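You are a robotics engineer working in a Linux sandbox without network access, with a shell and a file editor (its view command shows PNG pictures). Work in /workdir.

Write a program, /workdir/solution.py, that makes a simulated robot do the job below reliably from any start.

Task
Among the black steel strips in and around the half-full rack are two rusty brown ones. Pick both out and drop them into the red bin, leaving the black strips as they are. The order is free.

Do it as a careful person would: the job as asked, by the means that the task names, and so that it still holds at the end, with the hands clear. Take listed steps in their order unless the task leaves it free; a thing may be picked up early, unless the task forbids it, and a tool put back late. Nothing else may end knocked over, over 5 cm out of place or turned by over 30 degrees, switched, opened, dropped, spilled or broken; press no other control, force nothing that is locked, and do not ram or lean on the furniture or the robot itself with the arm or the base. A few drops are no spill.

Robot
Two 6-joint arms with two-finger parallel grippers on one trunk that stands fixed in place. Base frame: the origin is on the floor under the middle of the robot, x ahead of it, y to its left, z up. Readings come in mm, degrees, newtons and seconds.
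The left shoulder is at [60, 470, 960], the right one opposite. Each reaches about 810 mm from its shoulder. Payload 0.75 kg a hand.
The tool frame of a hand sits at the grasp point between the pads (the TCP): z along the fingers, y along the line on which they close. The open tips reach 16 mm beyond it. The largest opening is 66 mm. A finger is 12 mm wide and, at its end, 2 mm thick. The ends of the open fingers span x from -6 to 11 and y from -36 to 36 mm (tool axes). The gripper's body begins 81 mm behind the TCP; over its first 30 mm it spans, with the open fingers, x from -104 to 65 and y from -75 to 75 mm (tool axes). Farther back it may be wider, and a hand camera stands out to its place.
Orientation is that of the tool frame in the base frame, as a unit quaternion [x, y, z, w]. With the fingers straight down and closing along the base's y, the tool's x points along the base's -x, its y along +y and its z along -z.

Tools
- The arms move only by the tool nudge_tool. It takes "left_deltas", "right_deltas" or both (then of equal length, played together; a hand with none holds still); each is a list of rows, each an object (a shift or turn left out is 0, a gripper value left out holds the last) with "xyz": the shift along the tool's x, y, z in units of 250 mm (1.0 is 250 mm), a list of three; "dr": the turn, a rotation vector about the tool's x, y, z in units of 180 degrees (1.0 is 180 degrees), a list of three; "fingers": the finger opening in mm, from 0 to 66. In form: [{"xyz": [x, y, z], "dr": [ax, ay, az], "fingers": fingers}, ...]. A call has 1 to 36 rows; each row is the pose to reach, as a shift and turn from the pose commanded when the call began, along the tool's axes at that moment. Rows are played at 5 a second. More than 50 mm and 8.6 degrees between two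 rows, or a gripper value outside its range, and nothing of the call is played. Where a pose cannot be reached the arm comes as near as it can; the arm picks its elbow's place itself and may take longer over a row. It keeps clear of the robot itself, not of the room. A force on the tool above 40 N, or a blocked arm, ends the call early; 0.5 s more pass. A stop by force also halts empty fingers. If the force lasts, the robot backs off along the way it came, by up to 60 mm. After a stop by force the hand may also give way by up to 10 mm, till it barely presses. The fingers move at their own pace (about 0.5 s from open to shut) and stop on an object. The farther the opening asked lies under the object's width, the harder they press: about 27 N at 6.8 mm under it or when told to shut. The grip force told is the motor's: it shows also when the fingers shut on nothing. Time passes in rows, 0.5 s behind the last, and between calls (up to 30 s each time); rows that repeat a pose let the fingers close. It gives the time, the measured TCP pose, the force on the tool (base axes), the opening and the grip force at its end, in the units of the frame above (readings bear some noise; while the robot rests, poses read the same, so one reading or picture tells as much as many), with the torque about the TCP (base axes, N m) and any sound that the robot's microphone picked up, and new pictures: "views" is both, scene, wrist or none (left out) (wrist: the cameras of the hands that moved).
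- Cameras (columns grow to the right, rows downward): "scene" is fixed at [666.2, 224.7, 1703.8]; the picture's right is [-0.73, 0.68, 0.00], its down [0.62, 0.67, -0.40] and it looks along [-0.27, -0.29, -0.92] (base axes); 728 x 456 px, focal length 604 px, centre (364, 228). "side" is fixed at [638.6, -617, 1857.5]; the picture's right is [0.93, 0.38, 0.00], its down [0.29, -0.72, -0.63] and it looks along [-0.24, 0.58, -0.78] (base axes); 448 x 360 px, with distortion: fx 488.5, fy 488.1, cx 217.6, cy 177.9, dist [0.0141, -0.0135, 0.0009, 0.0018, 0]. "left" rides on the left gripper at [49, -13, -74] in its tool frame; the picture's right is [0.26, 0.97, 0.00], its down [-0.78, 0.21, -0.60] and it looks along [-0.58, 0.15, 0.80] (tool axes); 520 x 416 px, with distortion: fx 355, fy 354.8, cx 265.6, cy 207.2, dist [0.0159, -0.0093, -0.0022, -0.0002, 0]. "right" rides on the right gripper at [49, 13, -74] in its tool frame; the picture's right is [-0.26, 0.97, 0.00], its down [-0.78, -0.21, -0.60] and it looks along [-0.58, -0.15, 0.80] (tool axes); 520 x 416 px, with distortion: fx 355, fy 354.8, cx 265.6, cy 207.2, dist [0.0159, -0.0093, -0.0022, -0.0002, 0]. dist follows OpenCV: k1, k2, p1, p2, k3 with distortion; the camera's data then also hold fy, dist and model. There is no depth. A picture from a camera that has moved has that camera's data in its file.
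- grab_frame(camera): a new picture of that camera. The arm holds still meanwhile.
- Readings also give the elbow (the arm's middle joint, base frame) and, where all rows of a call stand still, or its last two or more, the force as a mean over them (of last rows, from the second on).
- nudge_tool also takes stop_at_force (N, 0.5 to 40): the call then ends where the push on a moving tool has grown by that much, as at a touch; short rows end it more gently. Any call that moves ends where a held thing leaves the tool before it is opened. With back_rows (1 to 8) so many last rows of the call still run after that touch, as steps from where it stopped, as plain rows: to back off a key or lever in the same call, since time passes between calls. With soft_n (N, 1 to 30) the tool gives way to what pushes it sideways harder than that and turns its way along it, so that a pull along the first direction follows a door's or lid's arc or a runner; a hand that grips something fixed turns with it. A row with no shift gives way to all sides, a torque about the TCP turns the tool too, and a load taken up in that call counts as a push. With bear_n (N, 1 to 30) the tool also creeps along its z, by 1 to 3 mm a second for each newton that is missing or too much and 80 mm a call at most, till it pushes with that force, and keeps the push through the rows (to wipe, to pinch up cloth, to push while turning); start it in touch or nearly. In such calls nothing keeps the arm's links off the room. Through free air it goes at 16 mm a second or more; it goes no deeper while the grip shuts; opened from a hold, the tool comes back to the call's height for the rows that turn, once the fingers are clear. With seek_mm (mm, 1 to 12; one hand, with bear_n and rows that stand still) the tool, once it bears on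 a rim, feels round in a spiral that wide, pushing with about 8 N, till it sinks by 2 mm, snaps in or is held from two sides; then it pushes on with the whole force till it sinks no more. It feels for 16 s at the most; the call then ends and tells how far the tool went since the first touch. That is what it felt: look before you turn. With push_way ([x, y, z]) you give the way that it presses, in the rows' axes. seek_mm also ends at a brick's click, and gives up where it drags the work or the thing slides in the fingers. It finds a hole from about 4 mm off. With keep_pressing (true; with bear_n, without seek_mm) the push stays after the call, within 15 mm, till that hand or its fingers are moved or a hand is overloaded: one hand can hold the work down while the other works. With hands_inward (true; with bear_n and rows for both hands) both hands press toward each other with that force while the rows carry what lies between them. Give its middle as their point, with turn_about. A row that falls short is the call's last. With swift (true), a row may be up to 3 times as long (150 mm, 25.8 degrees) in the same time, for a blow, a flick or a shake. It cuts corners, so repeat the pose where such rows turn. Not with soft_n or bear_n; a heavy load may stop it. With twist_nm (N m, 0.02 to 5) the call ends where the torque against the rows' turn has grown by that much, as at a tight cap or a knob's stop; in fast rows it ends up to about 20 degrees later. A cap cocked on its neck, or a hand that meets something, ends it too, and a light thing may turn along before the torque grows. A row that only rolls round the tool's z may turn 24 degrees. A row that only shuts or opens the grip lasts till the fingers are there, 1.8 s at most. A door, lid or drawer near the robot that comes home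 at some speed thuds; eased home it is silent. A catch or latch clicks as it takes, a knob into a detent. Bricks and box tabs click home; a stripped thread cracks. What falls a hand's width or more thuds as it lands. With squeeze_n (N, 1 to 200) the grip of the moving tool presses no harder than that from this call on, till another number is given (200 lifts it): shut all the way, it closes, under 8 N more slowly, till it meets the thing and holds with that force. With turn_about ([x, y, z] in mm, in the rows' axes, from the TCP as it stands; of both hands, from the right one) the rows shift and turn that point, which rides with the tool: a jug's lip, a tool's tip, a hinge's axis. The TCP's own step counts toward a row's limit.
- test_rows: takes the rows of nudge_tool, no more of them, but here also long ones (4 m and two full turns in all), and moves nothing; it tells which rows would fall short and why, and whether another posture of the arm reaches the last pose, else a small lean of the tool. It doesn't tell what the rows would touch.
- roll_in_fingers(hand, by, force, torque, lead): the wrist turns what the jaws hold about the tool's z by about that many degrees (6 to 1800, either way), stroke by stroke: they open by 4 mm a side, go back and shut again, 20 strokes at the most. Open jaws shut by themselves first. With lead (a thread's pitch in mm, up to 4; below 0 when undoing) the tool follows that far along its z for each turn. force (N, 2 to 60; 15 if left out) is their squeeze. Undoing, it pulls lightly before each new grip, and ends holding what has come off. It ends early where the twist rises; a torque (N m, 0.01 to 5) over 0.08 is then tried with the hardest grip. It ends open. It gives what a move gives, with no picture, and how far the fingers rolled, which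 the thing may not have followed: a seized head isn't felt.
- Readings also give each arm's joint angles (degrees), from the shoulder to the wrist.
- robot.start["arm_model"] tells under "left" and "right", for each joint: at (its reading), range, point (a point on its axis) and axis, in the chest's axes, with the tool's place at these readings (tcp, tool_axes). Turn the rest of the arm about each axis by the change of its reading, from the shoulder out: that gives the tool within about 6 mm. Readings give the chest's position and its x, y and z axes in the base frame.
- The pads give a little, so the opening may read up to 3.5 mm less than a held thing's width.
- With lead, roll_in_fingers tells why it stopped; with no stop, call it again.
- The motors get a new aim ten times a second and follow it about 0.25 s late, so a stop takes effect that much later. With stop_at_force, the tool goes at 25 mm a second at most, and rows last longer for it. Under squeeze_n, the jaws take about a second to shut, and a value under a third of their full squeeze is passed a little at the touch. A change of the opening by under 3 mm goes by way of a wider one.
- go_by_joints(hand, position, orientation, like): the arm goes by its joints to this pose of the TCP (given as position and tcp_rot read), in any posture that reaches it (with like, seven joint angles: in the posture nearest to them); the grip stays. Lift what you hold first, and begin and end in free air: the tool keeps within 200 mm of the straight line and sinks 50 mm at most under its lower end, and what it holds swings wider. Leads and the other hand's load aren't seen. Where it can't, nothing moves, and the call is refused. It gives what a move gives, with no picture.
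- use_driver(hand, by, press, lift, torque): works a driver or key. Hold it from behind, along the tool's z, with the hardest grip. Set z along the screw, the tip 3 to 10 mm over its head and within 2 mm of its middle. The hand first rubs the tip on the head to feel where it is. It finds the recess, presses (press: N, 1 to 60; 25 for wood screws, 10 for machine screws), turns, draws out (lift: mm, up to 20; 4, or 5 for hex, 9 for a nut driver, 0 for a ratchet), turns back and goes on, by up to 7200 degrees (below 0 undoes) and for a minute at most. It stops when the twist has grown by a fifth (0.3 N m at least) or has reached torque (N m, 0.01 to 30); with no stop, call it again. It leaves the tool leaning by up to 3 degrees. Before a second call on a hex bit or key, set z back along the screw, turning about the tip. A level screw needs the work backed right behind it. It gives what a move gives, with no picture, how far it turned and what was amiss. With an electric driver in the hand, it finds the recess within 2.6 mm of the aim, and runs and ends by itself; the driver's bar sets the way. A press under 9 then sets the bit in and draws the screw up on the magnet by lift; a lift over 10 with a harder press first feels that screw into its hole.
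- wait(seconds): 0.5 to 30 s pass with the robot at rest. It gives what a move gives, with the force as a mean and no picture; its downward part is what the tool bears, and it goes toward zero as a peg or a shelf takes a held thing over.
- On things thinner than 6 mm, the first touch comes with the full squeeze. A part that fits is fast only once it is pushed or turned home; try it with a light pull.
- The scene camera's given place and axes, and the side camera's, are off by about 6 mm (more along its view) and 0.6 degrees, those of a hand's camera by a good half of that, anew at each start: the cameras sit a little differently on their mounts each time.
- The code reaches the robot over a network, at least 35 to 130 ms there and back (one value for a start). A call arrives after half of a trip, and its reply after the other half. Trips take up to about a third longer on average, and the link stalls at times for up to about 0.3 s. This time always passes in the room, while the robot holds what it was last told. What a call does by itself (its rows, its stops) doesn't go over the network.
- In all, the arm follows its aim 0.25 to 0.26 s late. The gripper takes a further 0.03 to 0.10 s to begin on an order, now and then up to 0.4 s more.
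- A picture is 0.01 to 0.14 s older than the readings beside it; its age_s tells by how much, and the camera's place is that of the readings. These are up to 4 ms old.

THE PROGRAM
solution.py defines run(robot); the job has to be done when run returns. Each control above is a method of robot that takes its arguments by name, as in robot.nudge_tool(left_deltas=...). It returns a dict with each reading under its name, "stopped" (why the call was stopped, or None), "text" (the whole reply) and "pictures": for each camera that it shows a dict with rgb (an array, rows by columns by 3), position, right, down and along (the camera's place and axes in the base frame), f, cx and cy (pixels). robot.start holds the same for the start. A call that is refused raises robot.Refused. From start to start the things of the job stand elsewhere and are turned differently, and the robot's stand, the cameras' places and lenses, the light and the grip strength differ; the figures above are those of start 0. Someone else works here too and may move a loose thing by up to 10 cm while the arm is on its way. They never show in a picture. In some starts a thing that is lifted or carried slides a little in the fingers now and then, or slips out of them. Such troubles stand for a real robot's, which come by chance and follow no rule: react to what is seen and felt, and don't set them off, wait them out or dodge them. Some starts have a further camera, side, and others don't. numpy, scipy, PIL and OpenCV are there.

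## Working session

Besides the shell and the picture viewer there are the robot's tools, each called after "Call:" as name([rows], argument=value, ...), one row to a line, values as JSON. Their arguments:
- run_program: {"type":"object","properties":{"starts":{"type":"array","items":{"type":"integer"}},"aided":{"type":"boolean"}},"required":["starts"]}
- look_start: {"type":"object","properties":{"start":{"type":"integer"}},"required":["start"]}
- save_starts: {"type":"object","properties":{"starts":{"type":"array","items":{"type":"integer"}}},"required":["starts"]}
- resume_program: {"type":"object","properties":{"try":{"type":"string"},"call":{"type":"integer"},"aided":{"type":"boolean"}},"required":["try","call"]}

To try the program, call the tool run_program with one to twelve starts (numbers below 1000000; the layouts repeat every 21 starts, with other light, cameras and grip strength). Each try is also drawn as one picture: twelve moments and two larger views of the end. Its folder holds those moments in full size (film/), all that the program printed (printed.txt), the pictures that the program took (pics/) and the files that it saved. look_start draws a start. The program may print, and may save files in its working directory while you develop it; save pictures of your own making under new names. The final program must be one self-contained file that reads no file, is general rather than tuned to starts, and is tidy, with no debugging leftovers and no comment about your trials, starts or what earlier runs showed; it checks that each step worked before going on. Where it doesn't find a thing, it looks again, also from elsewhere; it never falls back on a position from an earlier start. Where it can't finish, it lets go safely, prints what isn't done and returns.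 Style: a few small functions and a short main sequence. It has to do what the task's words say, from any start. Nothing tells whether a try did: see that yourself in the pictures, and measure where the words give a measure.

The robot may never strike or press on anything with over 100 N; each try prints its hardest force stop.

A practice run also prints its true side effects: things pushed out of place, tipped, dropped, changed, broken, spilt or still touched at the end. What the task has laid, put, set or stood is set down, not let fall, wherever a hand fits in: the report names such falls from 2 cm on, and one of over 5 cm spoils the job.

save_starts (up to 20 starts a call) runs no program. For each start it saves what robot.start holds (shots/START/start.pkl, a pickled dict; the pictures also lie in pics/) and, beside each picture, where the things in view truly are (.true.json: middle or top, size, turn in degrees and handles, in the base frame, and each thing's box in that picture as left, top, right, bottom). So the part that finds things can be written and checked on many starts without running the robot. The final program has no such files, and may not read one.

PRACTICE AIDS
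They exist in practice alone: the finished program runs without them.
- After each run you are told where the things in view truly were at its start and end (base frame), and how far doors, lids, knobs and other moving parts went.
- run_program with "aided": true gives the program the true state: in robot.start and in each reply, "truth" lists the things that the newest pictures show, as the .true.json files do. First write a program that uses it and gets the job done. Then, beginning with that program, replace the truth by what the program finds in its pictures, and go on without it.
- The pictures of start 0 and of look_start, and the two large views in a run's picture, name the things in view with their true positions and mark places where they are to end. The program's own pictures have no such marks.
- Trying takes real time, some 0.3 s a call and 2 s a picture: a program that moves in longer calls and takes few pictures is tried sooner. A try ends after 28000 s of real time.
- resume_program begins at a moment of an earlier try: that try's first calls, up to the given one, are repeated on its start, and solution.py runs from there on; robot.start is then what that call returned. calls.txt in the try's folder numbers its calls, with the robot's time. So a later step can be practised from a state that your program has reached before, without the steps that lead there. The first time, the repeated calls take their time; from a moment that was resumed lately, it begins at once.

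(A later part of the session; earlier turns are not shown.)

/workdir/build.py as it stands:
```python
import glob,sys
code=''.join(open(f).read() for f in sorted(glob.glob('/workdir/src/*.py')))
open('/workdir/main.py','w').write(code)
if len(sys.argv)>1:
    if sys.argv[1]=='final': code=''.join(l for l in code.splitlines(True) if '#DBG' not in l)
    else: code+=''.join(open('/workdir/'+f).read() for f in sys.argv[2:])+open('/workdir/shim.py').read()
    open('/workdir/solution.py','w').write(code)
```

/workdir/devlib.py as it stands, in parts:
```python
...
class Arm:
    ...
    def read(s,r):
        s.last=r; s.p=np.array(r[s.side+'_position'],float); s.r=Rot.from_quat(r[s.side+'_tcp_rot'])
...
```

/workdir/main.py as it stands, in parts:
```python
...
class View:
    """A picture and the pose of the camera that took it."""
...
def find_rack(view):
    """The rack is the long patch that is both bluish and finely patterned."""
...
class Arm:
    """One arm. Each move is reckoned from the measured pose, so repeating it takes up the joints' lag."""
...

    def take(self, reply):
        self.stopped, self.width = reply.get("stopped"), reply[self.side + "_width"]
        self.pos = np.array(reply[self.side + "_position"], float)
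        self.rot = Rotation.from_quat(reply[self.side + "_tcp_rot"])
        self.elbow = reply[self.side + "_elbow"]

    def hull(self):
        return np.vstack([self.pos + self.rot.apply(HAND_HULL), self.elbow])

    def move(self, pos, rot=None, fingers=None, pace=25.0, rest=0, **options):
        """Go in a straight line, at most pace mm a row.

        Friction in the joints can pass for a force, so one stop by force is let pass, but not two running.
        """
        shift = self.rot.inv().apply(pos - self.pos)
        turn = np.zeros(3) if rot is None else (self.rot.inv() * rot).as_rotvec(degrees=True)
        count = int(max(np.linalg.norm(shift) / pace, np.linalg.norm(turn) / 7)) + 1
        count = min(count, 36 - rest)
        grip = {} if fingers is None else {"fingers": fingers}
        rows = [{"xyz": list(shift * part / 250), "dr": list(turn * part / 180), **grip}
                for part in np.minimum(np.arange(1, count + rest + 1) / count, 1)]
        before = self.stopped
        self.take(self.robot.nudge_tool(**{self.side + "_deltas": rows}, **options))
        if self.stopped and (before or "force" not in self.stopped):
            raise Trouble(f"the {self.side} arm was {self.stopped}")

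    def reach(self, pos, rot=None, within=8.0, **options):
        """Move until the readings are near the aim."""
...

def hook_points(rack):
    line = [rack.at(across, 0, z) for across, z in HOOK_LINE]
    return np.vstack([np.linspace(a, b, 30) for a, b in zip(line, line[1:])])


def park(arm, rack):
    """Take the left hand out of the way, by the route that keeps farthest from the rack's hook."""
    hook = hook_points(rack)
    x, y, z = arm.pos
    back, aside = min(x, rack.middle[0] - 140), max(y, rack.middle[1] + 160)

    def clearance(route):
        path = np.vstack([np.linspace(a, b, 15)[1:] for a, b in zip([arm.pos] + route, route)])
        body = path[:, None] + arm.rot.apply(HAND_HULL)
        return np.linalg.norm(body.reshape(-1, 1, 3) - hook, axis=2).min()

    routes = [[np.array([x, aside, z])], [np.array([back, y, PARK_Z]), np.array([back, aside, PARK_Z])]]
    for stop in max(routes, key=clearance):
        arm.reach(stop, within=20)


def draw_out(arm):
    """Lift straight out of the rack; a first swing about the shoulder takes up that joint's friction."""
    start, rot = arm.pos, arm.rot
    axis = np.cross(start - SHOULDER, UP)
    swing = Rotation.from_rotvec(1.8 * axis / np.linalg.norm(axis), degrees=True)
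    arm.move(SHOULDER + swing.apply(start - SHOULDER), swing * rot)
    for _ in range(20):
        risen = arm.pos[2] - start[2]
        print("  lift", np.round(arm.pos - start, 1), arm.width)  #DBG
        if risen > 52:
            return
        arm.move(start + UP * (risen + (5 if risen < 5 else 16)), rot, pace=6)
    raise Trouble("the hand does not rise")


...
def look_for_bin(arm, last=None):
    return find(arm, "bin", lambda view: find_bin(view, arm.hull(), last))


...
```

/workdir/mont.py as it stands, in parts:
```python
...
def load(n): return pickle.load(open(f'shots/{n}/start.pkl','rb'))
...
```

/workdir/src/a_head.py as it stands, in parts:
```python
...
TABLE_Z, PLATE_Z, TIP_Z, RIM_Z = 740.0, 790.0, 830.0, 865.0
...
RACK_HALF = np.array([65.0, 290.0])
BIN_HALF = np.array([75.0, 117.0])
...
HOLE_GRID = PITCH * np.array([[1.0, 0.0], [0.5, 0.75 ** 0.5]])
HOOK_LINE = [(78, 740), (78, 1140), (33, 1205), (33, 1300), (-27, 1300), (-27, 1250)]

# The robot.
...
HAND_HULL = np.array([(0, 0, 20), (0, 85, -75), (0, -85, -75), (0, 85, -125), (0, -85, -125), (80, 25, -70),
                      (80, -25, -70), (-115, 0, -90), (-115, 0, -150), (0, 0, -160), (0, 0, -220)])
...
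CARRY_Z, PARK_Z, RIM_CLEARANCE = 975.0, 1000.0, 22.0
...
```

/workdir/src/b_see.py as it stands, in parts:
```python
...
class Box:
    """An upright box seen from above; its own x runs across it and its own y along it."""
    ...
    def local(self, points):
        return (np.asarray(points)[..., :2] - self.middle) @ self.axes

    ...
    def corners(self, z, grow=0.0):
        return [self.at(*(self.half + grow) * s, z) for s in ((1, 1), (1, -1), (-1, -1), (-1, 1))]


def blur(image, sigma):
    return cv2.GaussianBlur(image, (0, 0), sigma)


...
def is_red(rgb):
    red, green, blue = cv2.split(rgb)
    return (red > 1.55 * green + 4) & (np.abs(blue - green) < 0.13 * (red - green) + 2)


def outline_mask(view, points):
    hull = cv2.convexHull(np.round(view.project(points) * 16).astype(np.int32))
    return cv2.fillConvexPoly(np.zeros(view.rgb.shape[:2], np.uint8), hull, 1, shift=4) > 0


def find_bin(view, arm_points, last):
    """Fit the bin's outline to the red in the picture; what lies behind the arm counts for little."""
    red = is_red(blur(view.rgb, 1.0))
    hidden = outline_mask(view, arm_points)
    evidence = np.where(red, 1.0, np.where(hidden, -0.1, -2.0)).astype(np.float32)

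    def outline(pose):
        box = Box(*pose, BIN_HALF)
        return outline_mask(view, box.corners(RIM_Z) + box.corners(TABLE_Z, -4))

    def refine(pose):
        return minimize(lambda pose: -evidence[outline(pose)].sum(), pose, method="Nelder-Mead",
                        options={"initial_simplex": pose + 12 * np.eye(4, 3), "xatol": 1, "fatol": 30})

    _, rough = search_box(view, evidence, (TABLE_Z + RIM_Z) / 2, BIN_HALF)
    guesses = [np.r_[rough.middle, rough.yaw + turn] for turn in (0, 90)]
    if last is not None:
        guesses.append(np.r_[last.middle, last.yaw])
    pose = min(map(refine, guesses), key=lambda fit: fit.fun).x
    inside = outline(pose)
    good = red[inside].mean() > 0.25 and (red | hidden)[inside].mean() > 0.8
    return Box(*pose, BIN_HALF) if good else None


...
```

View /tmp/o.png

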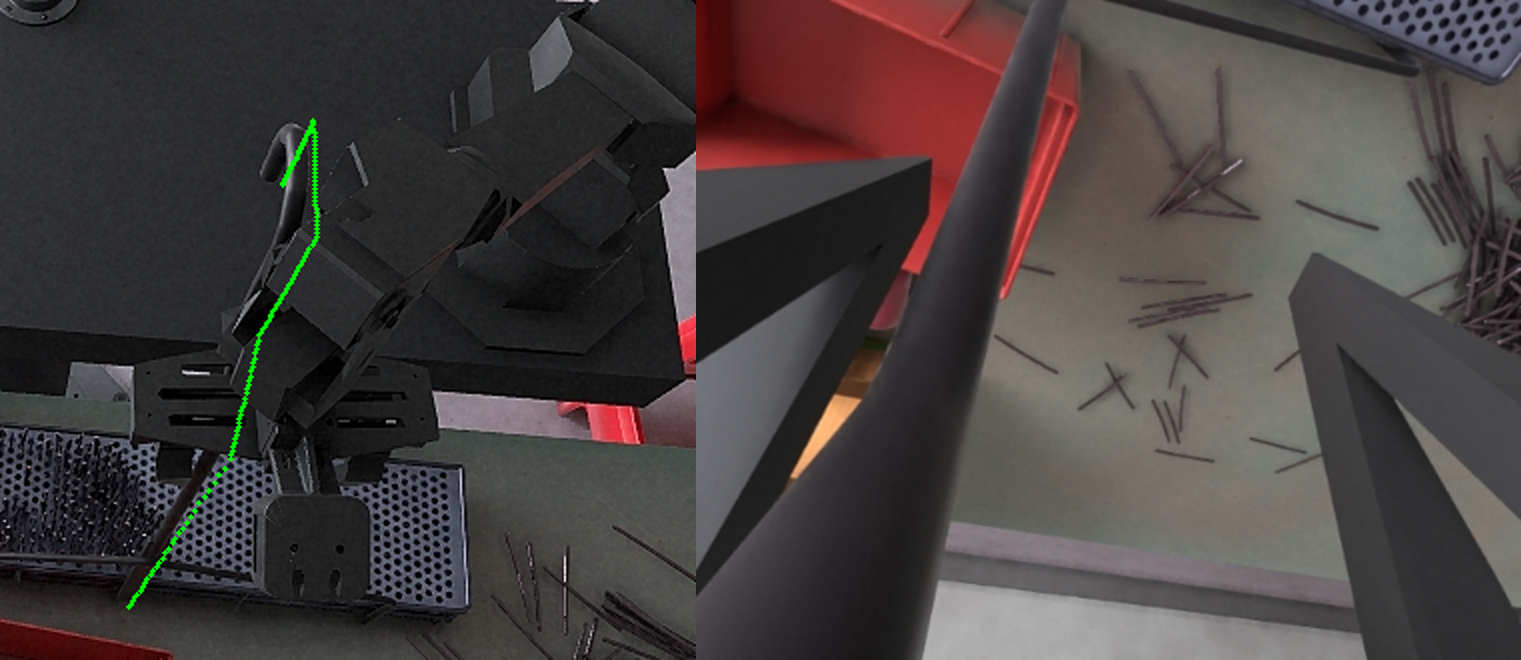

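Call:
save_starts(starts=[100,101,102,103,104,105,106,107,108,109,110,111,112,113,114,115,116,117,118,119])

```text
shots/100: start.pkl, pics/000_scene.true.json, pics/000_right.true.json, pics/000_left.true.json, pics/000_side.true.json
shots/101: start.pkl, pics/000_scene.true.json, pics/000_right.true.json, pics/000_left.true.json, pics/000_side.true.json
shots/102: start.pkl, pics/000_scene.true.json, pics/000_right.true.json, pics/000_left.true.json, pics/000_side.true.json
shots/103: start.pkl, pics/000_scene.true.json, pics/000_right.true.json, pics/000_left.true.json, pics/000_side.true.json
shots/104: start.pkl, pics/000_scene.true.json, pics/000_right.true.json, pics/000_left.true.json, pics/000_side.true.json
shots/105: start.pkl, pics/000_scene.true.json, pics/000_right.true.json, pics/000_left.true.json, pics/000_side.true.json
shots/106: start.pkl, pics/000_scene.true.json, pics/000_right.true.json, pics/000_left.true.json, pics/000_side.true.json
shots/107: start.pkl, pics/000_scene.true.json, pics/000_right.true.json, pics/000_left.true.json, pics/000_side.true.json
shots/108: start.pkl, pics/000_scene.true.json, pics/000_right.true.json, pics/000_left.true.json, pics/000_side.true.json
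shots/109: start.pkl, pics/000_scene.true.json, pics/000_right.true.json, pics/000_left.true.json, pics/000_side.true.json
shots/110: start.pkl, pics/000_scene.true.json, pics/000_right.true.json, pics/000_left.true.json, pics/000_side.true.json
shots/111: start.pkl, pics/000_scene.true.json, pics/000_right.true.json, pics/000_left.true.json, pics/000_side.true.json
shots/112: start.pkl, pics/000_scene.true.json, pics/000_right.true.json, pics/000_left.true.json, pics/000_side.true.json
shots/113: start.pkl, pics/000_scene.true.json, pics/000_right.true.json, pics/000_left.true.json, pics/000_side.true.json
shots/114: start.pkl, pics/000_scene.true.json, pics/000_right.true.json, pics/000_left.true.json, pics/000_side.true.json
shots/115: start.pkl, pics/000_scene.true.json, pics/000_right.true.json, pics/000_left.true.json, pics/000_side.true.json
shots/116: start.pkl, pics/000_scene.true.json, pics/000_right.true.json, pics/000_left.true.json, pics/000_side.true.json
shots/117: start.pkl, pics/000_scene.true.json, pics/000_right.true.json, pics/000_left.true.json, pics/000_side.true.json
shots/118: start.pkl, pics/000_scene.true.json, pics/000_right.true.json, pics/000_left.true.json, pics/000_side.true.json
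shots/119: start.pkl, pics/000_scene.true.json, pics/000_right.true.json, pics/000_left.true.json, pics/000_side.true.json
```

Call:
save_starts(starts=[120,121,122,123,124,125,126,127,128,129,130,131,132,133,134,135,136,137,138,139])

```text
shots/120: start.pkl, pics/000_scene.true.json, pics/000_right.true.json, pics/000_left.true.json, pics/000_side.true.json
shots/121: start.pkl, pics/000_scene.true.json, pics/000_right.true.json, pics/000_left.true.json, pics/000_side.true.json
shots/122: start.pkl, pics/000_scene.true.json, pics/000_right.true.json, pics/000_left.true.json, pics/000_side.true.json
shots/123: start.pkl, pics/000_scene.true.json, pics/000_right.true.json, pics/000_left.true.json, pics/000_side.true.json
shots/124: start.pkl, pics/000_scene.true.json, pics/000_right.true.json, pics/000_left.true.json, pics/000_side.true.json
shots/125: start.pkl, pics/000_scene.true.json, pics/000_right.true.json, pics/000_left.true.json, pics/000_side.true.json
shots/126: start.pkl, pics/000_scene.true.json, pics/000_right.true.json, pics/000_left.true.json, pics/000_side.true.json
shots/127: start.pkl, pics/000_scene.true.json, pics/000_right.true.json, pics/000_left.true.json, pics/000_side.true.json
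shots/128: start.pkl, pics/000_scene.true.json, pics/000_right.true.json, pics/000_left.true.json, pics/000_side.true.json
shots/129: start.pkl, pics/000_scene.true.json, pics/000_right.true.json, pics/000_left.true.json, pics/000_side.true.json
shots/130: start.pkl, pics/000_scene.true.json, pics/000_right.true.json, pics/000_left.true.json, pics/000_side.true.json
shots/131: start.pkl, pics/000_scene.true.json, pics/000_right.true.json, pics/000_left.true.json, pics/000_side.true.json
shots/132: start.pkl, pics/000_scene.true.json, pics/000_right.true.json, pics/000_left.true.json, pics/000_side.true.json
shots/133: start.pkl, pics/000_scene.true.json, pics/000_right.true.json, pics/000_left.true.json, pics/000_side.true.json
shots/134: start.pkl, pics/000_scene.true.json, pics/000_right.true.json, pics/000_left.true.json, pics/000_side.true.json
shots/135: start.pkl, pics/000_scene.true.json, pics/000_right.true.json, pics/000_left.true.json, pics/000_side.true.json
shots/136: start.pkl, pics/000_scene.true.json, pics/000_right.true.json, pics/000_left.true.json, pics/000_side.true.json
shots/137: start.pkl, pics/000_scene.true.json, pics/000_right.true.json, pics/000_left.true.json, pics/000_side.true.json
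shots/138: start.pkl, pics/000_scene.true.json, pics/000_right.true.json, pics/000_left.true.json, pics/000_side.true.json
shots/139: start.pkl, pics/000_scene.true.json, pics/000_right.true.json, pics/000_left.true.json, pics/000_side.true.json
```

Call:
save_starts(starts=[140,141,142,143,144,145,146,147,148,149,150,151,152,153,154,155,156,157,158,159])

```text
shots/140: start.pkl, pics/000_scene.true.json, pics/000_right.true.json, pics/000_left.true.json, pics/000_side.true.json
shots/141: start.pkl, pics/000_scene.true.json, pics/000_right.true.json, pics/000_left.true.json, pics/000_side.true.json
shots/142: start.pkl, pics/000_scene.true.json, pics/000_right.true.json, pics/000_left.true.json, pics/000_side.true.json
shots/143: start.pkl, pics/000_scene.true.json, pics/000_right.true.json, pics/000_left.true.json, pics/000_side.true.json
shots/144: start.pkl, pics/000_scene.true.json, pics/000_right.true.json, pics/000_left.true.json, pics/000_side.true.json
shots/145: start.pkl, pics/000_scene.true.json, pics/000_right.true.json, pics/000_left.true.json, pics/000_side.true.json
shots/146: start.pkl, pics/000_scene.true.json, pics/000_right.true.json, pics/000_left.true.json, pics/000_side.true.json
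shots/147: start.pkl, pics/000_scene.true.json, pics/000_right.true.json, pics/000_left.true.json, pics/000_side.true.json
shots/148: start.pkl, pics/000_scene.true.json, pics/000_right.true.json, pics/000_left.true.json, pics/000_side.true.json
shots/149: start.pkl, pics/000_scene.true.json, pics/000_right.true.json, pics/000_left.true.json, pics/000_side.true.json
shots/150: start.pkl, pics/000_scene.true.json, pics/000_right.true.json, pics/000_left.true.json, pics/000_side.true.json
shots/151: start.pkl, pics/000_scene.true.json, pics/000_right.true.json, pics/000_left.true.json, pics/000_side.true.json
shots/152: start.pkl, pics/000_scene.true.json, pics/000_right.true.json, pics/000_left.true.json, pics/000_side.true.json
shots/153: start.pkl, pics/000_scene.true.json, pics/000_right.true.json, pics/000_left.true.json, pics/000_side.true.json
shots/154: start.pkl, pics/000_scene.true.json, pics/000_right.true.json, pics/000_left.true.json, pics/000_side.true.json
shots/155: start.pkl, pics/000_scene.true.json, pics/000_right.true.json, pics/000_left.true.json, pics/000_side.true.json
start 156: the simulator could not run this start; take another
shots/157: start.pkl, pics/000_scene.true.json, pics/000_right.true.json, pics/000_left.true.json, pics/000_side.true.json
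shots/158: start.pkl, pics/000_scene.true.json, pics/000_right.true.json, pics/000_left.true.json, pics/000_side.true.json
shots/159: start.pkl, pics/000_scene.true.json, pics/000_right.true.json, pics/000_left.true.json, pics/000_side.true.json
```

```bash
cd /workdir && cat > t_starts.py <<'E'
import pickle,glob,json,numpy as np
from main import *
S={}
def things(s):
    out=[]
    for f in glob.glob('shots/%s/pics/*.true.json'%s):
        j=json.load(open(f)); out+= j if isinstance(j,list) else j.get('things',[])
    return out
lay={}
for f in glob.glob('shots/*/start.pkl'):
    n=int(f.split('/')[1]); S[n]=pickle.load(open(f,'rb'))
    r=[t['centre'] for t in things(n) if 'rusty' in t['name']]
    b=[t for t in things(n) if 'bin' in t['name']]
    if len(r)==2: B=max(r,key=lambda c:c[1]); lay[n%21]=(round((B[0]-310)/50)*50+324,round((B[1]-32)/50)*50+131,b[0]['centre'][0],b[0]['centre'][1],b[0]['yaw']) if b else lay.get(n%21)
for d in glob.glob('runs/0*_start*/log.pkl'):
    n=int(d.split('start')[1].split('/')[0])
    if n not in S: S[n]=pickle.load(open(d,'rb'))[0][1]
out={}
for n,s in S.items():
    rack=find_rack(View(s['pictures']['scene']))
    out[n]=dict(start=s,true=lay[n%21],est=None if rack is None else (*rack.middle,rack.yaw))
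pickle.dump(out,open('/tmp/S.pkl','wb'))
E
python3 t_starts.py; python3 - <<'E'
import pickle,numpy as np
from scipy.spatial.transform import Rotation
S=pickle.load(open('/tmp/S.pkl','rb'))
print(len(S))
rows=[]
for n,x in S.items():
    s=x['start']; t=np.array(x['true'][:2]); l=np.array(s['left_position']); r=np.array(s['right_position'])
    rows.append((l[0]-t[0],l[1]-t[1],l[2],r[0]-t[0],r[1]-t[1],r[2],n,*(np.array(x['est'])-[*t,0] if x['est'] else [np.nan]*3),l[0],l[1]))
R=np.array(sorted(rows))
nom=R[:,10]<300
print('nominal',nom.sum(),'rel min',R[nom,:6].min(0).round(),'max',R[nom,:6].max(0).round())
print('rack est err',np.nanpercentile(np.abs(R[:,7:10]),[50,90,100],axis=0).round().tolist(),np.isnan(R[:,7]).sum())
for r in R[~nom]: print(int(r[6]),'left rel',r[:3].round(),'right rel',r[3:6].round(),'est err',r[7:10].round())
E
```

```text
Traceback (most recent call last):
  File "/workdir/t_starts.py", line 21, in <module>
    out[n]=dict(start=s,true=lay[n%21],est=None if rack is None else (*rack.middle,rack.yaw))
                             ~~~^^^^^^
KeyError: 3
Traceback (most recent call last):
  File "<stdin>", line 3, in <module>
FileNotFoundError: [Errno 2] No such file or directory: '/tmp/S.pkl'
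```

```bash
cd /workdir && python3 - <<'E'
s=open('t_starts.py').read()
s=s.replace("for d in glob.glob('runs/0*_start*/log.pkl'):","lay.setdefault(3,(324,131,518,-32,-7))\nprint(sorted(lay.items()))\nfor d in glob.glob('runs/0*_start*/log.pkl'):")
open('t_starts.py','w').write(s)
E
python3 t_starts.py; cat > t_starts2.py <<'E'
import pickle,numpy as np
S=pickle.load(open('/tmp/S.pkl','rb'))
print(len(S))
rows=[]
for n,x in S.items():
    s=x['start']; t=np.array(x['true'][:2]); l=np.array(s['left_position']); r=np.array(s['right_position'])
    rows.append((l[0]-t[0],l[1]-t[1],l[2],r[0]-t[0],r[1]-t[1],r[2],n,*(np.array(x['est'])-[*t,0] if x['est'] else [np.nan]*3),l[0],l[1]))
R=np.array(sorted(rows))
nom=R[:,10]<300
print('nominal',nom.sum(),'rel min',R[nom,:6].min(0).round(),'max',R[nom,:6].max(0).round())
print('rack est err',np.nanpercentile(np.abs(R[:,7:10]),[50,90,100],axis=0).round().tolist(),np.isnan(R[:,7]).sum())
for r in R[~nom]: print(int(r[6]),'left rel',r[:3].round(),'right rel',r[3:6].round(),'est err',r[7:10].round())
E
python3 t_starts2.py
```

```text
[(3, (324, 131, 518, -32, -7))]Traceback (most recent call last):
  File "/workdir/t_starts.py", line 23, in <module>
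    out[n]=dict(start=s,true=lay[n%21],est=None if rack is None else (*rack.middle,rack.yaw))
                             ~~~^^^^^^
KeyError: 11
Traceback (most recent call last):
  File "/workdir/t_starts2.py", line 2, in <module>
    S=pickle.load(open('/tmp/S.pkl','rb'))
                  ~~~~^^^^^^^^^^^^^^^^^^^
FileNotFoundError: [Errno 2] No such file or directory: '/tmp/S.pkl'
```

```bash
cd /workdir && sed -i "s/r=\[t\['centre'\] for t in things(n) if 'rusty' in t\['name'\]\]/r=list({tuple(t['centre']) for t in things(n) if 'rusty' in t['name']})/; s/^print(sorted(lay.items()))//" t_starts.py && python3 t_starts.py && python3 t_starts2.py
```

```text
105
nominal 80 rel min [-132.  -97. 1050. -113. -393. 1050.] max [ -42.  -13. 1175.   41. -236. 1127.]
rack est err [[4.0, 9.0, 0.0], [14.0, 23.0, 0.0], [39.0, 39.0, 3.0]] 0
21 left rel [ -26.   50. 1052.] right rel [-101. -279. 1093.] est err [1. 4. 0.]
144 left rel [ -12.  -64. 1143.] right rel [ -38. -277. 1050.] est err [ 6. -6.  0.]
158 left rel [ -12.   47. 1096.] right rel [ -43. -305. 1050.] est err [ 1. -1.  0.]
149 left rel [  21.   55. 1052.] right rel [  10. -298. 1050.] est err [ 1. 19.  0.]
142 left rel [  72.  338. 1073.] right rel [ -19. -309. 1079.] est err [ 6. 14.  0.]
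38 left rel [  74.   92. 1107.] right rel [ -46. -266. 1050.] est err [-4.  4. -3.]
135 left rel [  74.   33. 1119.] right rel [  35. -346. 1052.] est err [6. 9. 0.]
113 left rel [  75.   90. 1085.] right rel [ -43. -253. 1051.] est err [ -4. -16.   0.]
34 left rel [  77.   32. 1109.] right rel [  -8. -290. 1094.] est err [ 1. 19.  0.]
107 left rel [  80.   86. 1051.] right rel [ -42. -248. 1050.] est err [-39.  -1.  -3.]
153 left rel [  94.  116. 1093.] right rel [ -41. -294. 1050.] est err [-14.  19.   0.]
32 left rel [ 112.  162. 1051.] right rel [ -35. -251. 1050.] est err [-14.  34.   0.]
118 left rel [ 113.   75. 1072.] right rel [ -11. -297. 1074.] est err [6. 9. 0.]
7 left rel [ 116.   82. 1051.] right rel [ -44. -306. 1050.] est err [-14.  19.   0.]
130 left rel [ 116.   62. 1074.] right rel [ -52. -280. 1093.] est err [-9.  9.  0.]
139 left rel [ 117.   66. 1050.] right rel [  -6. -288. 1051.] est err [-4. 39.  0.]
114 left rel [ 124.   50. 1050.] right rel [ -11. -297. 1051.] est err [-19.  29.   0.]
3 left rel [ 124.   48. 1050.] right rel [  -4. -284. 1051.] est err [ 11. -11.   0.]
45 left rel [ 125.   46. 1050.] right rel [   4. -266. 1051.] est err [-9. 14.  0.]
121 left rel [ 126.   45. 1050.] right rel [  -0. -274. 1051.] est err [-4.  4.  0.]
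129 left rel [ 128.   41. 1050.] right rel [ -11. -298. 1052.] est err [-14.   4.   0.]
9 left rel [ 129.   41. 1050.] right rel [ -14. -303. 1051.] est err [ 1. 14.  0.]
16 left rel [ 132.   37. 1052.] right rel [ -58. -246. 1093.] est err [-4.  9.  0.]
132 left rel [ 136.   57. 1050.] right rel [ -44. -306. 1050.] est err [ -4. -16.   0.]
128 left rel [ 141.  113. 1051.] right rel [ -44. -256. 1092.] est err [-4. -6.  0.]
```

```bash
cd /workdir && python3 - <<'E'
def sub(f,a,b):
    s=open(f).read(); assert s.count(a)==1,(f,a,s.count(a)); open(f,'w').write(s.replace(a,b))
sub('src/b_see.py','def find_bin(view, arm_points, last):','def find_bin(view, hulls, last):')
sub('src/b_see.py','what lies behind the arm counts','what lies behind an arm counts')
sub('src/b_see.py','hidden = outline_mask(view, arm_points)','hidden = np.any([outline_mask(view, hull) for hull in hulls], axis=0)')
sub('src/d_job.py','arm.hull()','arm.hulls()')
s=open('src/c_move.py').read()
a=s.index('    def take(self'); b=s.index('    def move(self')
s=s[:a]+'''    def take(self, reply):
        self.readings, self.stopped, self.width = reply, reply.get("stopped"), reply[self.side + "_width"]
        self.pos = np.array(reply[self.side + "_position"], float)
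        self.rot = Rotation.from_quat(reply[self.side + "_tcp_rot"])

    def hulls(self):
        """Points around the hand and forearm of each of the two arms."""
        read = self.readings
        return [np.vstack([Rotation.from_quat(read[side + "_tcp_rot"]).apply(HAND_HULL) + read[side + "_position"],
                           read[side + "_elbow"]]) for side in ("left", "right")]

'''+s[b:]
s=s.replace('''        Friction in the joints can pass for a force, so one stop by force is let pass, but not two running.
''','''        With the elbow nearly straight, the joints' friction can pass for a force: one such stop is let pass.
''')
s=s.replace('''        if self.stopped and (before or "force" not in self.stopped):
''','''        straight = abs(self.readings[self.side + "_joint angles"][3]) < 55
        if self.stopped and (before or not straight or "force" not in self.stopped):
''')
a=s.index('def hook_points'); b=s.index('def draw_out')
s=s[:a]+'''def park(arm, rack):
    """Take the left hand out of the way: back and down from the tall hook at the rack's middle, then aside.

    A hand that is already past the hook stays: it is not in the way, and moving it could catch the hook.
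    """
    if rack.local(arm.pos).sum() > 40:
        return
    x, y = min(arm.pos[0], rack.middle[0] - 140), arm.pos[1]
    for stop in ([x, y, PARK_Z], [x, max(y, rack.middle[1] + 160), PARK_Z]):
        arm.reach(np.array(stop), within=20)


'''+s[b:]
open('src/c_move.py','w').write(s)
sub('src/a_head.py','HOOK_LINE = [(78, 740), (78, 1140), (33, 1205), (33, 1300), (-27, 1300), (-27, 1250)]\n','')
E
python3 build.py dev; cat > t_starts3.py <<'E'
import pickle,numpy as np,cv2
from main import *
S=pickle.load(open('/tmp/S.pkl','rb'))
class R: pass
sums=[]
for n,x in sorted(S.items()):
    r=R(); r.start=s=x['start']; a=Arm(r,'left'); rack=Box(*x['est'],RACK_HALF); q=rack.local(a.pos).sum()
    tq=(a.pos[:2]-x['true'][:2])
    if tq[1]<0: sums.append(q); continue
    B=Box(*x['true'][2:],BIN_HALF); line='%d rel %s sum %d'%(n,tq.round(),q)
    for cam in ('scene','side'):
        if cam not in s['pictures']: continue
        v=View(s['pictures'][cam]); m=outline_mask(v,B.corners(RIM_Z)+B.corners(TABLE_Z)); h=outline_mask(v,a.hulls()[0])
        b=find_bin(v,a.hulls(),None)
        line+=' | %s hid %.2f red %.2f err %s'%(cam,h[m].mean(),is_red(blur(v.rgb,1))[m].mean(),None if b is None else (b.middle-B.middle).round())
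    print(line)
print('class 1 sums',np.sort(sums).round()[-8:])
E
python3 t_starts3.py
```

```text
3 rel [124.  48.] sum 172 | scene hid 0.00 red 0.84 err [15. -7.] | side hid 0.00 red 0.95 err [-1. -3.]
7 rel [116.  82.] sum 192 | scene hid 0.00 red 0.96 err [-6.  3.] | side hid 0.00 red 0.81 err [ 8. -6.]
9 rel [129.  41.] sum 154 | scene hid 0.00 red 0.87 err [ 8. 12.] | side hid 0.00 red 0.95 err [-1. -4.]
16 rel [132.  37.] sum 163 | scene hid 0.00 red 0.92 err [-0. -9.] | side hid 0.00 red 0.91 err [-5.  9.]
21 rel [-26.  50.] sum 19 | scene hid 0.00 red 0.91 err [8. 8.] | side hid 0.00 red 0.93 err [3. 3.]
32 rel [112. 162.] sum 254 | scene hid 0.00 red 0.88 err [-2. 11.] | side hid 0.00 red 0.88 err [-3. -5.]
34 rel [77. 32.] sum 88 | scene hid 0.00 red 0.88 err [-2. 15.] | side hid 0.00 red 0.89 err [-1.  1.]
38 rel [74. 92.] sum 165 | scene hid 0.00 red 0.89 err [-8.  5.] | side hid 0.00 red 0.85 err [-3.  4.]
45 rel [125.  46.] sum 166 | scene hid 0.00 red 0.91 err [-0. -5.] | side hid 0.00 red 0.91 err [-6. -1.]
107 rel [80. 86.] sum 206 | scene hid 0.00 red 0.69 err [-43.   3.] | side hid 0.00 red 0.87 err [-6.  9.]
113 rel [75. 90.] sum 184 | scene hid 0.00 red 0.94 err [ 0. -8.] | side hid 0.00 red 0.91 err [-7.  1.]
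114 rel [124.  50.] sum 163 | scene hid 0.01 red 0.90 err [-6. -1.] | side hid 0.00 red 0.90 err [-6. 11.]
118 rel [113.  75.] sum 172 | scene hid 0.00 red 0.91 err [10.  5.] | side hid 0.00 red 0.87 err [-12.  -1.]
121 rel [126.  45.] sum 171 | scene hid 0.00 red 0.87 err [ 4. 10.] | side hid 0.00 red 0.88 err [-7.  4.]
128 rel [141. 113.] sum 263 | scene hid 0.00 red 0.97 err [-2.  4.] | side hid 0.00 red 0.81 err [39. 68.]
129 rel [128.  41.] sum 178 | scene hid 0.00 red 0.89 err [-3. -2.] | side hid 0.00 red 0.94 err [2. 3.]
130 rel [116.  62.] sum 177 | scene hid 0.00 red 0.86 err [-11.  -8.] | side hid 0.00 red 0.88 err [-12.  32.]
132 rel [136.  57.] sum 213 | scene hid 0.00 red 0.89 err [ -6. -13.] | side hid 0.00 red 0.83 err [-5. -3.]
135 rel [74. 33.] sum 92 | scene hid 0.03 red 0.86 err [14.  9.] | side hid 0.00 red 0.94 err [-3.  5.]
139 rel [117.  66.] sum 147 | scene hid 0.19 red 0.71 err [ 6. 23.] | side hid 0.00 red 0.89 err [-5.  8.]
142 rel [ 72. 338.] sum 390 | scene hid 0.00 red 0.88 err [ 7. 13.] | side hid 0.00 red 0.89 err [-11.   2.]
149 rel [21. 55.] sum 56 | scene hid 0.00 red 0.93 err [ 2. 13.] | side hid 0.00 red 0.89 err [-11.   5.]
153 rel [ 94. 116.] sum 205 | scene hid 0.00 red 0.89 err [-8.  2.] | side hid 0.00 red 0.83 err [12.  4.]
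158 rel [-12.  47.] sum 35 | scene hid 0.00 red 0.97 err [2. 4.] | side hid 0.00 red 0.80 err [-11.  -4.]
class 1 sums [-100.  -98.  -95.  -94.  -89.  -88.  -88.  -76.]
```

Call:
run_program(starts=[34,45,135,158,149,144,107,139])

```text
start 34: the program ran to its end; ended at 78 s after 67 calls; force stops 0; side effects: none; picture: runs/024_start34/film.png
truly, at the start (base frame, mm): rusty strip middle [309.0, 31.0, 788.0], turned 112.0 degrees; reject bin middle [527.0, 32.0, 802.0], turned -6.0 degrees; rusty strip middle [314.0, -100.0, 788.0], turned 179.0 degrees; racked strip middle [317.0, -142.0, 787.0], turned 15.0 degrees; racked strip middle [309.0, -142.0, 787.0], turned 152.0 degrees; racked strip middle [327.0, -141.0, 787.0], turned -168.0 degrees; racked strip middle [338.0, -143.0, 788.0], turned 162.0 degrees; racked strip middle [298.0, -141.0, 788.0], turned 109.0 degrees; racked strip middle [324.0, -133.0, 788.0], turned -165.0 degrees; racked strip middle [312.0, -132.0, 787.0], turned -31.0 degrees; racked strip middle [332.0, -134.0, 787.0], turned -178.0 degrees; racked strip middle [302.0, -133.0, 787.0], turned -154.0 degrees; racked strip middle [347.0, -142.0, 788.0], turned 14.0 degrees; racked strip middle [288.0, -143.0, 788.0], turned -80.0 degrees; racked strip middle [342.0, -134.0, 787.0], turned 11.0 degrees; racked strip middle [329.0, -125.0, 788.0], turned 158.0 degrees
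truly, at the end (base frame, mm): rusty strip middle [478.0, -14.0, 745.0], turned -112.0 degrees; reject bin middle [527.0, 32.0, 802.0], turned -5.0 degrees; rusty strip middle [500.0, -7.0, 746.0], turned -122.0 degrees; racked strip middle [309.0, -142.0, 787.0], turned 148.0 degrees; racked strip middle [288.0, -143.0, 788.0], turned -79.0 degrees; racked strip middle [317.0, -142.0, 787.0], turned 42.0 degrees; racked strip middle [298.0, -141.0, 788.0], turned 109.0 degrees; racked strip middle [277.0, -142.0, 787.0], turned 1.0 degrees; racked strip middle [327.0, -141.0, 787.0], turned -4.0 degrees; racked strip middle [338.0, -143.0, 788.0], turned 158.0 degrees; racked strip middle [347.0, -142.0, 787.0], turned 30.0 degrees; racked strip middle [302.0, -133.0, 787.0], turned -57.0 degrees; racked strip middle [284.0, -133.0, 788.0], turned 162.0 degrees; racked strip middle [312.0, -132.0, 787.0], turned -28.0 degrees; racked strip middle [293.0, -132.0, 788.0], turned 92.0 degrees; racked strip middle [324.0, -133.0, 788.0], turned -163.0 degrees

start 45: the program ran to its end; ended at 85 s after 71 calls; force stops 0; side effects: none; picture: runs/024_start45/film.png
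truly, at the start (base frame, mm): rusty strip middle [310.0, 32.0, 788.0], turned 67.0 degrees; reject bin middle [518.0, -32.0, 802.0], turned -7.0 degrees; rusty strip middle [313.0, -98.0, 788.0], turned 127.0 degrees; racked strip middle [322.0, -133.0, 788.0], turned -165.0 degrees; racked strip middle [314.0, -134.0, 788.0], turned -40.0 degrees; racked strip middle [319.0, -142.0, 788.0], turned 11.0 degrees; racked strip middle [327.0, -124.0, 788.0], turned 157.0 degrees; racked strip middle [334.0, -133.0, 788.0], turned 16.0 degrees; racked strip middle [329.0, -143.0, 788.0], turned -54.0 degrees; racked strip middle [338.0, -126.0, 788.0], turned -117.0 degrees; racked strip middle [338.0, -141.0, 788.0], turned 125.0 degrees; racked strip middle [307.0, -141.0, 788.0], turned 143.0 degrees; racked strip middle [304.0, -133.0, 788.0], turned -1.0 degrees; racked strip middle [344.0, -133.0, 788.0], turned 8.0 degrees; racked strip middle [343.0, -117.0, 788.0], turned -99.0 degrees; racked strip middle [298.0, -125.0, 788.0], turned -125.0 degrees
truly, at the end (base frame, mm): rusty strip middle [524.0, -89.0, 746.0], turned -89.0 degrees; reject bin middle [518.0, -32.0, 802.0], turned -7.0 degrees; rusty strip middle [504.0, -85.0, 746.0], turned -98.0 degrees; racked strip middle [307.0, -141.0, 788.0], turned 143.0 degrees; racked strip middle [317.0, -142.0, 788.0], turned 19.0 degrees; racked strip middle [298.0, -141.0, 788.0], turned 109.0 degrees; racked strip middle [288.0, -141.0, 788.0], turned -82.0 degrees; racked strip middle [277.0, -142.0, 788.0], turned 36.0 degrees; racked strip middle [328.0, -141.0, 788.0], turned -37.0 degrees; racked strip middle [338.0, -141.0, 788.0], turned 125.0 degrees; racked strip middle [347.0, -142.0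, 788.0], turned 15.0 degrees; racked strip middle [302.0, -133.0, 787.0], turned -2.0 degrees; racked strip middle [312.0, -132.0, 788.0], turned -34.0 degrees; racked strip middle [322.0, -133.0, 788.0], turned -165.0 degrees; racked strip middle [293.0, -132.0, 788.0], turned 92.0 degrees; racked strip middle [282.0, -132.0, 788.0], turned 164.0 degrees

start 135: the program ran to its end; ended at 75 s after 65 calls; force stops 0; side effects: rack is still touched; picture: runs/024_start135/film.png
truly, at the start (base frame, mm): rusty strip middle [307.0, 32.0, 789.0], turned 147.0 degrees; reject bin middle [510.0, 0.0, 802.0], turned 0.0 degrees; rusty strip middle [310.0, -99.0, 790.0], turned 178.0 degrees; racked strip middle [365.0, -141.0, 792.0], turned 134.0 degrees; racked strip middle [376.0, -141.0, 792.0], turned 138.0 degrees; racked strip middle [354.0, -142.0, 791.0], turned 143.0 degrees; racked strip middle [335.0, -143.0, 790.0], turned 177.0 degrees; racked strip middle [370.0, -134.0, 792.0], turned 179.0 degrees; racked strip middle [361.0, -133.0, 791.0], turned 140.0 degrees; racked strip middle [365.0, -125.0, 792.0], turned 153.0 degrees; racked strip middle [375.0, -125.0, 792.0], turned 179.0 degrees; racked strip middle [355.0, -125.0, 791.0], turned 157.0 degrees; racked strip middle [336.0, -126.0, 791.0], turned -141.0 degrees; racked strip middle [360.0, -116.0, 791.0], turned 147.0 degrees; racked strip middle [351.0, -117.0, 791.0], turned 179.0 degrees; racked strip middle [371.0, -115.0, 792.0], turned -178.0 degrees
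truly, at the end (base frame, mm): rusty strip middle [483.0, -59.0, 747.0], turned -122.0 degrees; reject bin middle [510.0, 0.0, 802.0], turned 0.0 degrees; rusty strip middle [515.0, -61.0, 745.0], turned -79.0 degrees; racked strip middle [304.0, -142.0, 788.0], turned -151.0 degrees; racked strip middle [292.0, -141.0, 788.0], turned 163.0 degrees; racked strip middle [312.0, -140.0, 787.0], turned -170.0 degrees; racked strip middle [282.0, -141.0, 788.0], turned -130.0 degrees; racked strip middle [332.0, -141.0, 788.0], turned -179.0 degrees; racked strip middle [272.0, -140.0, 788.0], turned 126.0 degrees; racked strip middle [323.0, -139.0, 787.0], turned -170.0 degrees; racked strip middle [342.0, -140.0, 787.0], turned -170.0 degrees; racked strip middle [297.0, -132.0, 787.0], turned -170.0 degrees; racked strip middle [307.0, -131.0, 787.0], turned -170.0 degrees; racked strip middle [319.0, -132.0, 788.0], turned -94.0 degrees; racked strip middle [288.0, -131.0, 788.0], turned 90.0 degrees; racked strip middle [353.0, -141.0, 788.0], turned 146.0 degrees

start 158: the program ran to its end; ended at 85 s after 77 calls; force stops 0; side effects: none; picture: runs/024_start158/film.png
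truly, at the start (base frame, mm): rusty strip middle [310.0, 132.0, 788.0], turned 67.0 degrees; reject bin middle [533.0, 157.0, 802.0], turned -7.0 degrees; rusty strip middle [313.0, 2.0, 788.0], turned 127.0 degrees; racked strip middle [279.0, -41.0, 788.0], turned 42.0 degrees; racked strip middle [288.0, -42.0, 788.0], turned -80.0 degrees; racked strip middle [298.0, -41.0, 788.0], turned 109.0 degrees; racked strip middle [272.0, -32.0, 788.0], turned 154.0 degrees; racked strip middle [282.0, -32.0, 788.0], turned 164.0 degrees; racked strip middle [293.0, -32.0, 788.0], turned 92.0 degrees; racked strip middle [307.0, -41.0, 788.0], turned 143.0 degrees; racked strip middle [279.0, -25.0, 788.0], turned -34.0 degrees; racked strip middle [304.0, -33.0, 788.0], turned -1.0 degrees; racked strip middle [289.0, -24.0, 788.0], turned 20.0 degrees; racked strip middle [298.0, -25.0, 788.0], turned -125.0 degrees; racked strip middle [319.0, -42.0, 788.0], turned 11.0 degrees; racked strip middle [314.0, -34.0, 788.0], turned -40.0 degrees
truly, at the end (base frame, mm): rusty strip middle [459.0, 100.0, 746.0], turned 84.0 degrees; reject bin middle [533.0, 157.0, 802.0], turned -6.0 degrees; rusty strip middle [502.0, 87.0, 745.0], turned 167.0 degrees; racked strip middle [305.0, 227.0, 788.0], turned 175.0 degrees; racked strip middle [300.0, 218.0, 788.0], turned 25.0 degrees; racked strip middle [315.0, 227.0, 788.0], turned -166.0 degrees; racked strip middle [295.0, 211.0, 788.0], turned 114.0 degrees; racked strip middle [336.0, 243.0, 788.0], turned 39.0 degrees; racked strip middle [311.0, 219.0, 788.0], turned 63.0 degrees; racked strip middle [331.0, 236.0, 787.0], turned -94.0 degrees; racked strip middle [325.0, 227.0, 788.0], turned 178.0 degrees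; racked strip middle [306.0, 210.0, 788.0], turned -99.0 degrees; racked strip middle [351.0, 253.0, 788.0], turned 121.0 degrees; racked strip middle [320.0, 218.0, 788.0], turned 25.0 degrees; racked strip middle [346.0, 245.0, 788.0], turned 115.0 degrees; half-full plating rack middle [324.0, 231.0, 1026.0], turned -91.0 degrees

start 149: the program ran to its end; ended at 82 s after 70 calls; force stops 0; side effects: none; picture: runs/024_start149/film.png
truly, at the start (base frame, mm): reject bin middle [523.0, 86.0, 802.0], turned 2.0 degrees; rusty strip middle [313.0, -48.0, 788.0], turned 127.0 degrees; racked strip middle [329.0, -93.0, 788.0], turned -54.0 degrees; racked strip middle [338.0, -91.0, 788.0], turned 125.0 degrees; racked strip middle [349.0, -92.0, 788.0], turned 13.0 degrees; racked strip middle [319.0, -92.0, 788.0], turned 11.0 degrees; racked strip middle [334.0, -83.0, 788.0], turned 16.0 degrees; racked strip middle [358.0, -91.0, 788.0], turned 73.0 degrees; racked strip middle [344.0, -83.0, 788.0], turned 8.0 degrees; racked strip middle [322.0, -83.0, 788.0], turned -165.0 degrees; racked strip middle [362.0, 203.0, 788.0], turned 23.0 degrees; racked strip middle [354.0, -84.0, 788.0], turned -5.0 degrees; racked strip middle [314.0, -84.0, 788.0], turned -40.0 degrees; racked strip middle [370.0, 203.0, 787.0], turned -33.0 degrees; racked strip middle [368.0, -91.0, 788.0], turned 95.0 degrees; racked strip middle [338.0, -76.0, 788.0], turned -117.0 degrees
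truly, at the end (base frame, mm): rusty strip middle [468.0, 82.0, 745.0], turned -76.0 degrees; reject bin middle [523.0, 86.0, 802.0], turned 2.0 degrees; rusty strip middle [495.0, 20.0, 745.0], turned 82.0 degrees; racked strip middle [360.0, 202.0, 788.0], turned 23.0 degrees; racked strip middle [370.0, 203.0, 787.0], turned -29.0 degrees; racked strip middle [356.0, 195.0, 788.0], turned 108.0 degrees; racked strip middle [367.0, 195.0, 787.0], turned -179.0 degrees; racked strip middle [381.0, 201.0, 788.0], turned -111.0 degrees; racked strip middle [376.0, 192.0, 787.0], turned 53.0 degrees; racked strip middle [360.0, 184.0, 787.0], turned 127.0 degrees; racked strip middle [370.0, 186.0, 787.0], turned -28.0 degrees; racked strip middle [381.0, 186.0, 788.0], turned 80.0 degrees; racked strip middle [366.0, 175.0, 788.0], turned -83.0 degrees; racked strip middle [376.0, 175.0, 787.0], turned 123.0 degrees; racked strip middle [361.0, 167.0, 788.0], turned -61.0 degrees; racked strip middle [370.0, 167.0, 788.0], turned -138.0 degrees

start 144: the program ran to its end; ended at 86 s after 72 calls; force stops 0; side effects: none; picture: runs/024_start144/film.png
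truly, at the start (base frame, mm): rusty strip middle [310.0, 132.0, 788.0], turned 67.0 degrees; reject bin middle [539.0, 67.0, 802.0], turned 161.0 degrees; rusty strip middle [313.0, 2.0, 788.0], turned 127.0 degrees; racked strip middle [288.0, -42.0, 788.0], turned -80.0 degrees; racked strip middle [279.0, -41.0, 788.0], turned 42.0 degrees; racked strip middle [282.0, -32.0, 788.0], turned 164.0 degrees; racked strip middle [298.0, -41.0, 788.0], turned 109.0 degrees; racked strip middle [293.0, -32.0, 788.0], turned 92.0 degrees; racked strip middle [279.0, -25.0, 788.0], turned -34.0 degrees; racked strip middle [289.0, -24.0, 788.0], turned 20.0 degrees; racked strip middle [304.0, -33.0, 788.0], turned -1.0 degrees; racked strip middle [307.0, -41.0, 788.0], turned 143.0 degrees; racked strip middle [298.0, -25.0, 788.0], turned -125.0 degrees; racked strip middle [294.0, -16.0, 788.0], turned -79.0 degrees; racked strip middle [284.0, -15.0, 788.0], turned 33.0 degrees; racked strip middle [314.0, -34.0, 788.0], turned -40.0 degrees
truly, at the end (base frame, mm): rusty strip middle [477.0, 37.0, 745.0], turned -133.0 degrees; reject bin middle [539.0, 67.0, 802.0], turned 161.0 degrees; rusty strip middle [526.0, 20.0, 746.0], turned -138.0 degrees; racked strip middle [307.0, 227.0, 788.0], turned 167.0 degrees; racked strip middle [285.0, 211.0, 788.0], turned -81.0 degrees; racked strip middle [300.0, 218.0, 787.0], turned 23.0 degrees; racked strip middle [317.0, 227.0, 788.0], turned -164.0 degrees; racked strip middle [336.0, 243.0, 788.0], turned 41.0 degrees; racked strip middle [296.0, 209.0, 788.0], turned 107.0 degrees; racked strip middle [310.0, 217.0, 788.0], turned 73.0 degrees; racked strip middle [331.0, 234.0, 788.0], turned -92.0 degrees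; racked strip middle [290.0, 202.0, 788.0], turned 153.0 degrees; racked strip middle [327.0, 227.0, 788.0], turned 170.0 degrees; racked strip middle [305.0, 209.0, 788.0], turned -106.0 degrees; racked strip middle [352.0, 252.0, 788.0], turned 127.0 degrees; half-full plating rack middle [324.0, 231.0, 1026.0], turned -91.0 degrees

start 107: the program ran to its end; ended at 82 s after 69 calls; force stops 0; side effects: rack is still touched; picture: runs/024_start107/film.png
truly, at the start (base frame, mm): rusty strip middle [310.0, 81.0, 788.0], turned 72.0 degrees; reject bin middle [523.0, 86.0, 802.0], turned 2.0 degrees; rusty strip middle [314.0, -49.0, 788.0], turned 131.0 degrees; racked strip middle [279.0, -75.0, 788.0], turned -34.0 degrees; racked strip middle [282.0, -66.0, 787.0], turned 32.0 degrees; racked strip middle [287.0, -75.0, 788.0], turned 22.0 degrees; racked strip middle [294.0, -67.0, 788.0], turned -79.0 degrees; racked strip middle [272.0, -66.0, 788.0], turned -166.0 degrees; racked strip middle [284.0, -83.0, 788.0], turned 162.0 degrees; racked strip middle [279.0, -57.0, 788.0], turned -38.0 degrees; racked strip middle [298.0, -75.0, 788.0], turned -125.0 degrees; racked strip middle [274.0, -83.0, 788.0], turned 153.0 degrees; racked strip middle [293.0, -84.0, 787.0], turned 91.0 degrees; racked strip middle [283.0, -49.0, 788.0], turned 33.0 degrees; racked strip middle [278.0, -92.0, 788.0], turned 40.0 degrees; racked strip middle [288.0, -93.0, 788.0], turned -79.0 degrees
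truly, at the end (base frame, mm): rusty strip middle [474.0, 19.0, 749.0], turned -85.0 degrees; reject bin middle [523.0, 86.0, 802.0], turned 2.0 degrees; rusty strip middle [477.0, 26.0, 746.0], turned -107.0 degrees; half-full plating rack middle [324.0, 181.0, 1026.0], turned -91.0 degrees; racked strip middle [298.0, -92.0, 788.0], turned 105.0 degrees; racked strip middle [309.0, -92.0, 787.0], turned 147.0 degrees; racked strip middle [288.0, -93.0, 788.0], turned -79.0 degrees; racked strip middle [317.0, -92.0, 788.0], turned 14.0 degrees; racked strip middle [329.0, -93.0, 788.0], turned -55.0 degrees; racked strip middle [278.0, -92.0, 788.0], turned 40.0 degrees; racked strip middle [293.0, -84.0, 787.0], turned 90.0 degrees; racked strip middle [314.0, -84.0, 788.0], turned -40.0 degrees; racked strip middle [302.0, -83.0, 788.0], turned -9.0 degrees; racked strip middle [284.0, -83.0, 788.0], turned 161.0 degrees; racked strip middle [322.0, -84.0, 788.0], turned -165.0 degrees; racked strip middle [274.0, -83.0, 788.0], turned 153.0 degrees

start 139: the program ran to its end; ended at 90 s after 76 calls; force stops 0; side effects: reject bin was pushed out of place; picture: runs/024_start139/film.png
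truly, at the start (base frame, mm): rusty strip middle [310.0, 32.0, 788.0], turned 67.0 degrees; reject bin middle [527.0, 32.0, 802.0], turned -6.0 degrees; rusty strip middle [313.0, -98.0, 788.0], turned 127.0 degrees; racked strip middle [319.0, -142.0, 788.0], turned 11.0 degrees; racked strip middle [329.0, -143.0, 788.0], turned -54.0 degrees; racked strip middle [307.0, -141.0, 788.0], turned 143.0 degrees; racked strip middle [338.0, -141.0, 788.0], turned 125.0 degrees; racked strip middle [322.0, -133.0, 788.0], turned -165.0 degrees; racked strip middle [314.0, -134.0, 788.0], turned -40.0 degrees; racked strip middle [298.0, -141.0, 788.0], turned 109.0 degrees; racked strip middle [334.0, -133.0, 788.0], turned 16.0 degrees; racked strip middle [304.0, -133.0, 788.0], turned -1.0 degrees; racked strip middle [349.0, -142.0, 788.0], turned 13.0 degrees; racked strip middle [344.0, -133.0, 788.0], turned 8.0 degrees; racked strip middle [327.0, -124.0, 788.0], turned 157.0 degrees; racked strip middle [338.0, -126.0, 788.0], turned -117.0 degrees
truly, at the end (base frame, mm): rusty strip middle [464.0, -89.0, 749.0], turned -149.0 degrees; reject bin middle [492.0, -8.0, 802.0], turned -5.0 degrees; rusty strip middle [456.0, -73.0, 746.0], turned -118.0 degrees; racked strip middle [317.0, -142.0, 787.0], turned 15.0 degrees; racked strip middle [307.0, -141.0, 788.0], turned 143.0 degrees; racked strip middle [298.0, -141.0, 788.0], turned 109.0 degrees; racked strip middle [327.0, -141.0, 787.0], turned -33.0 degrees; racked strip middle [288.0, -141.0, 788.0], turned -83.0 degrees; racked strip middle [277.0, -142.0, 787.0], turned 48.0 degrees; racked strip middle [337.0, -141.0, 788.0], turned 125.0 degrees; racked strip middle [347.0, -142.0,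 787.0], turned 12.0 degrees; racked strip middle [302.0, -133.0, 787.0], turned -29.0 degrees; racked strip middle [322.0, -133.0, 788.0], turned -165.0 degrees; racked strip middle [312.0, -132.0, 787.0], turned -53.0 degrees; racked strip middle [358.0, -141.0, 788.0], turned 73.0 degrees; racked strip middle [332.0, -134.0, 787.0], turned 11.0 degrees
```

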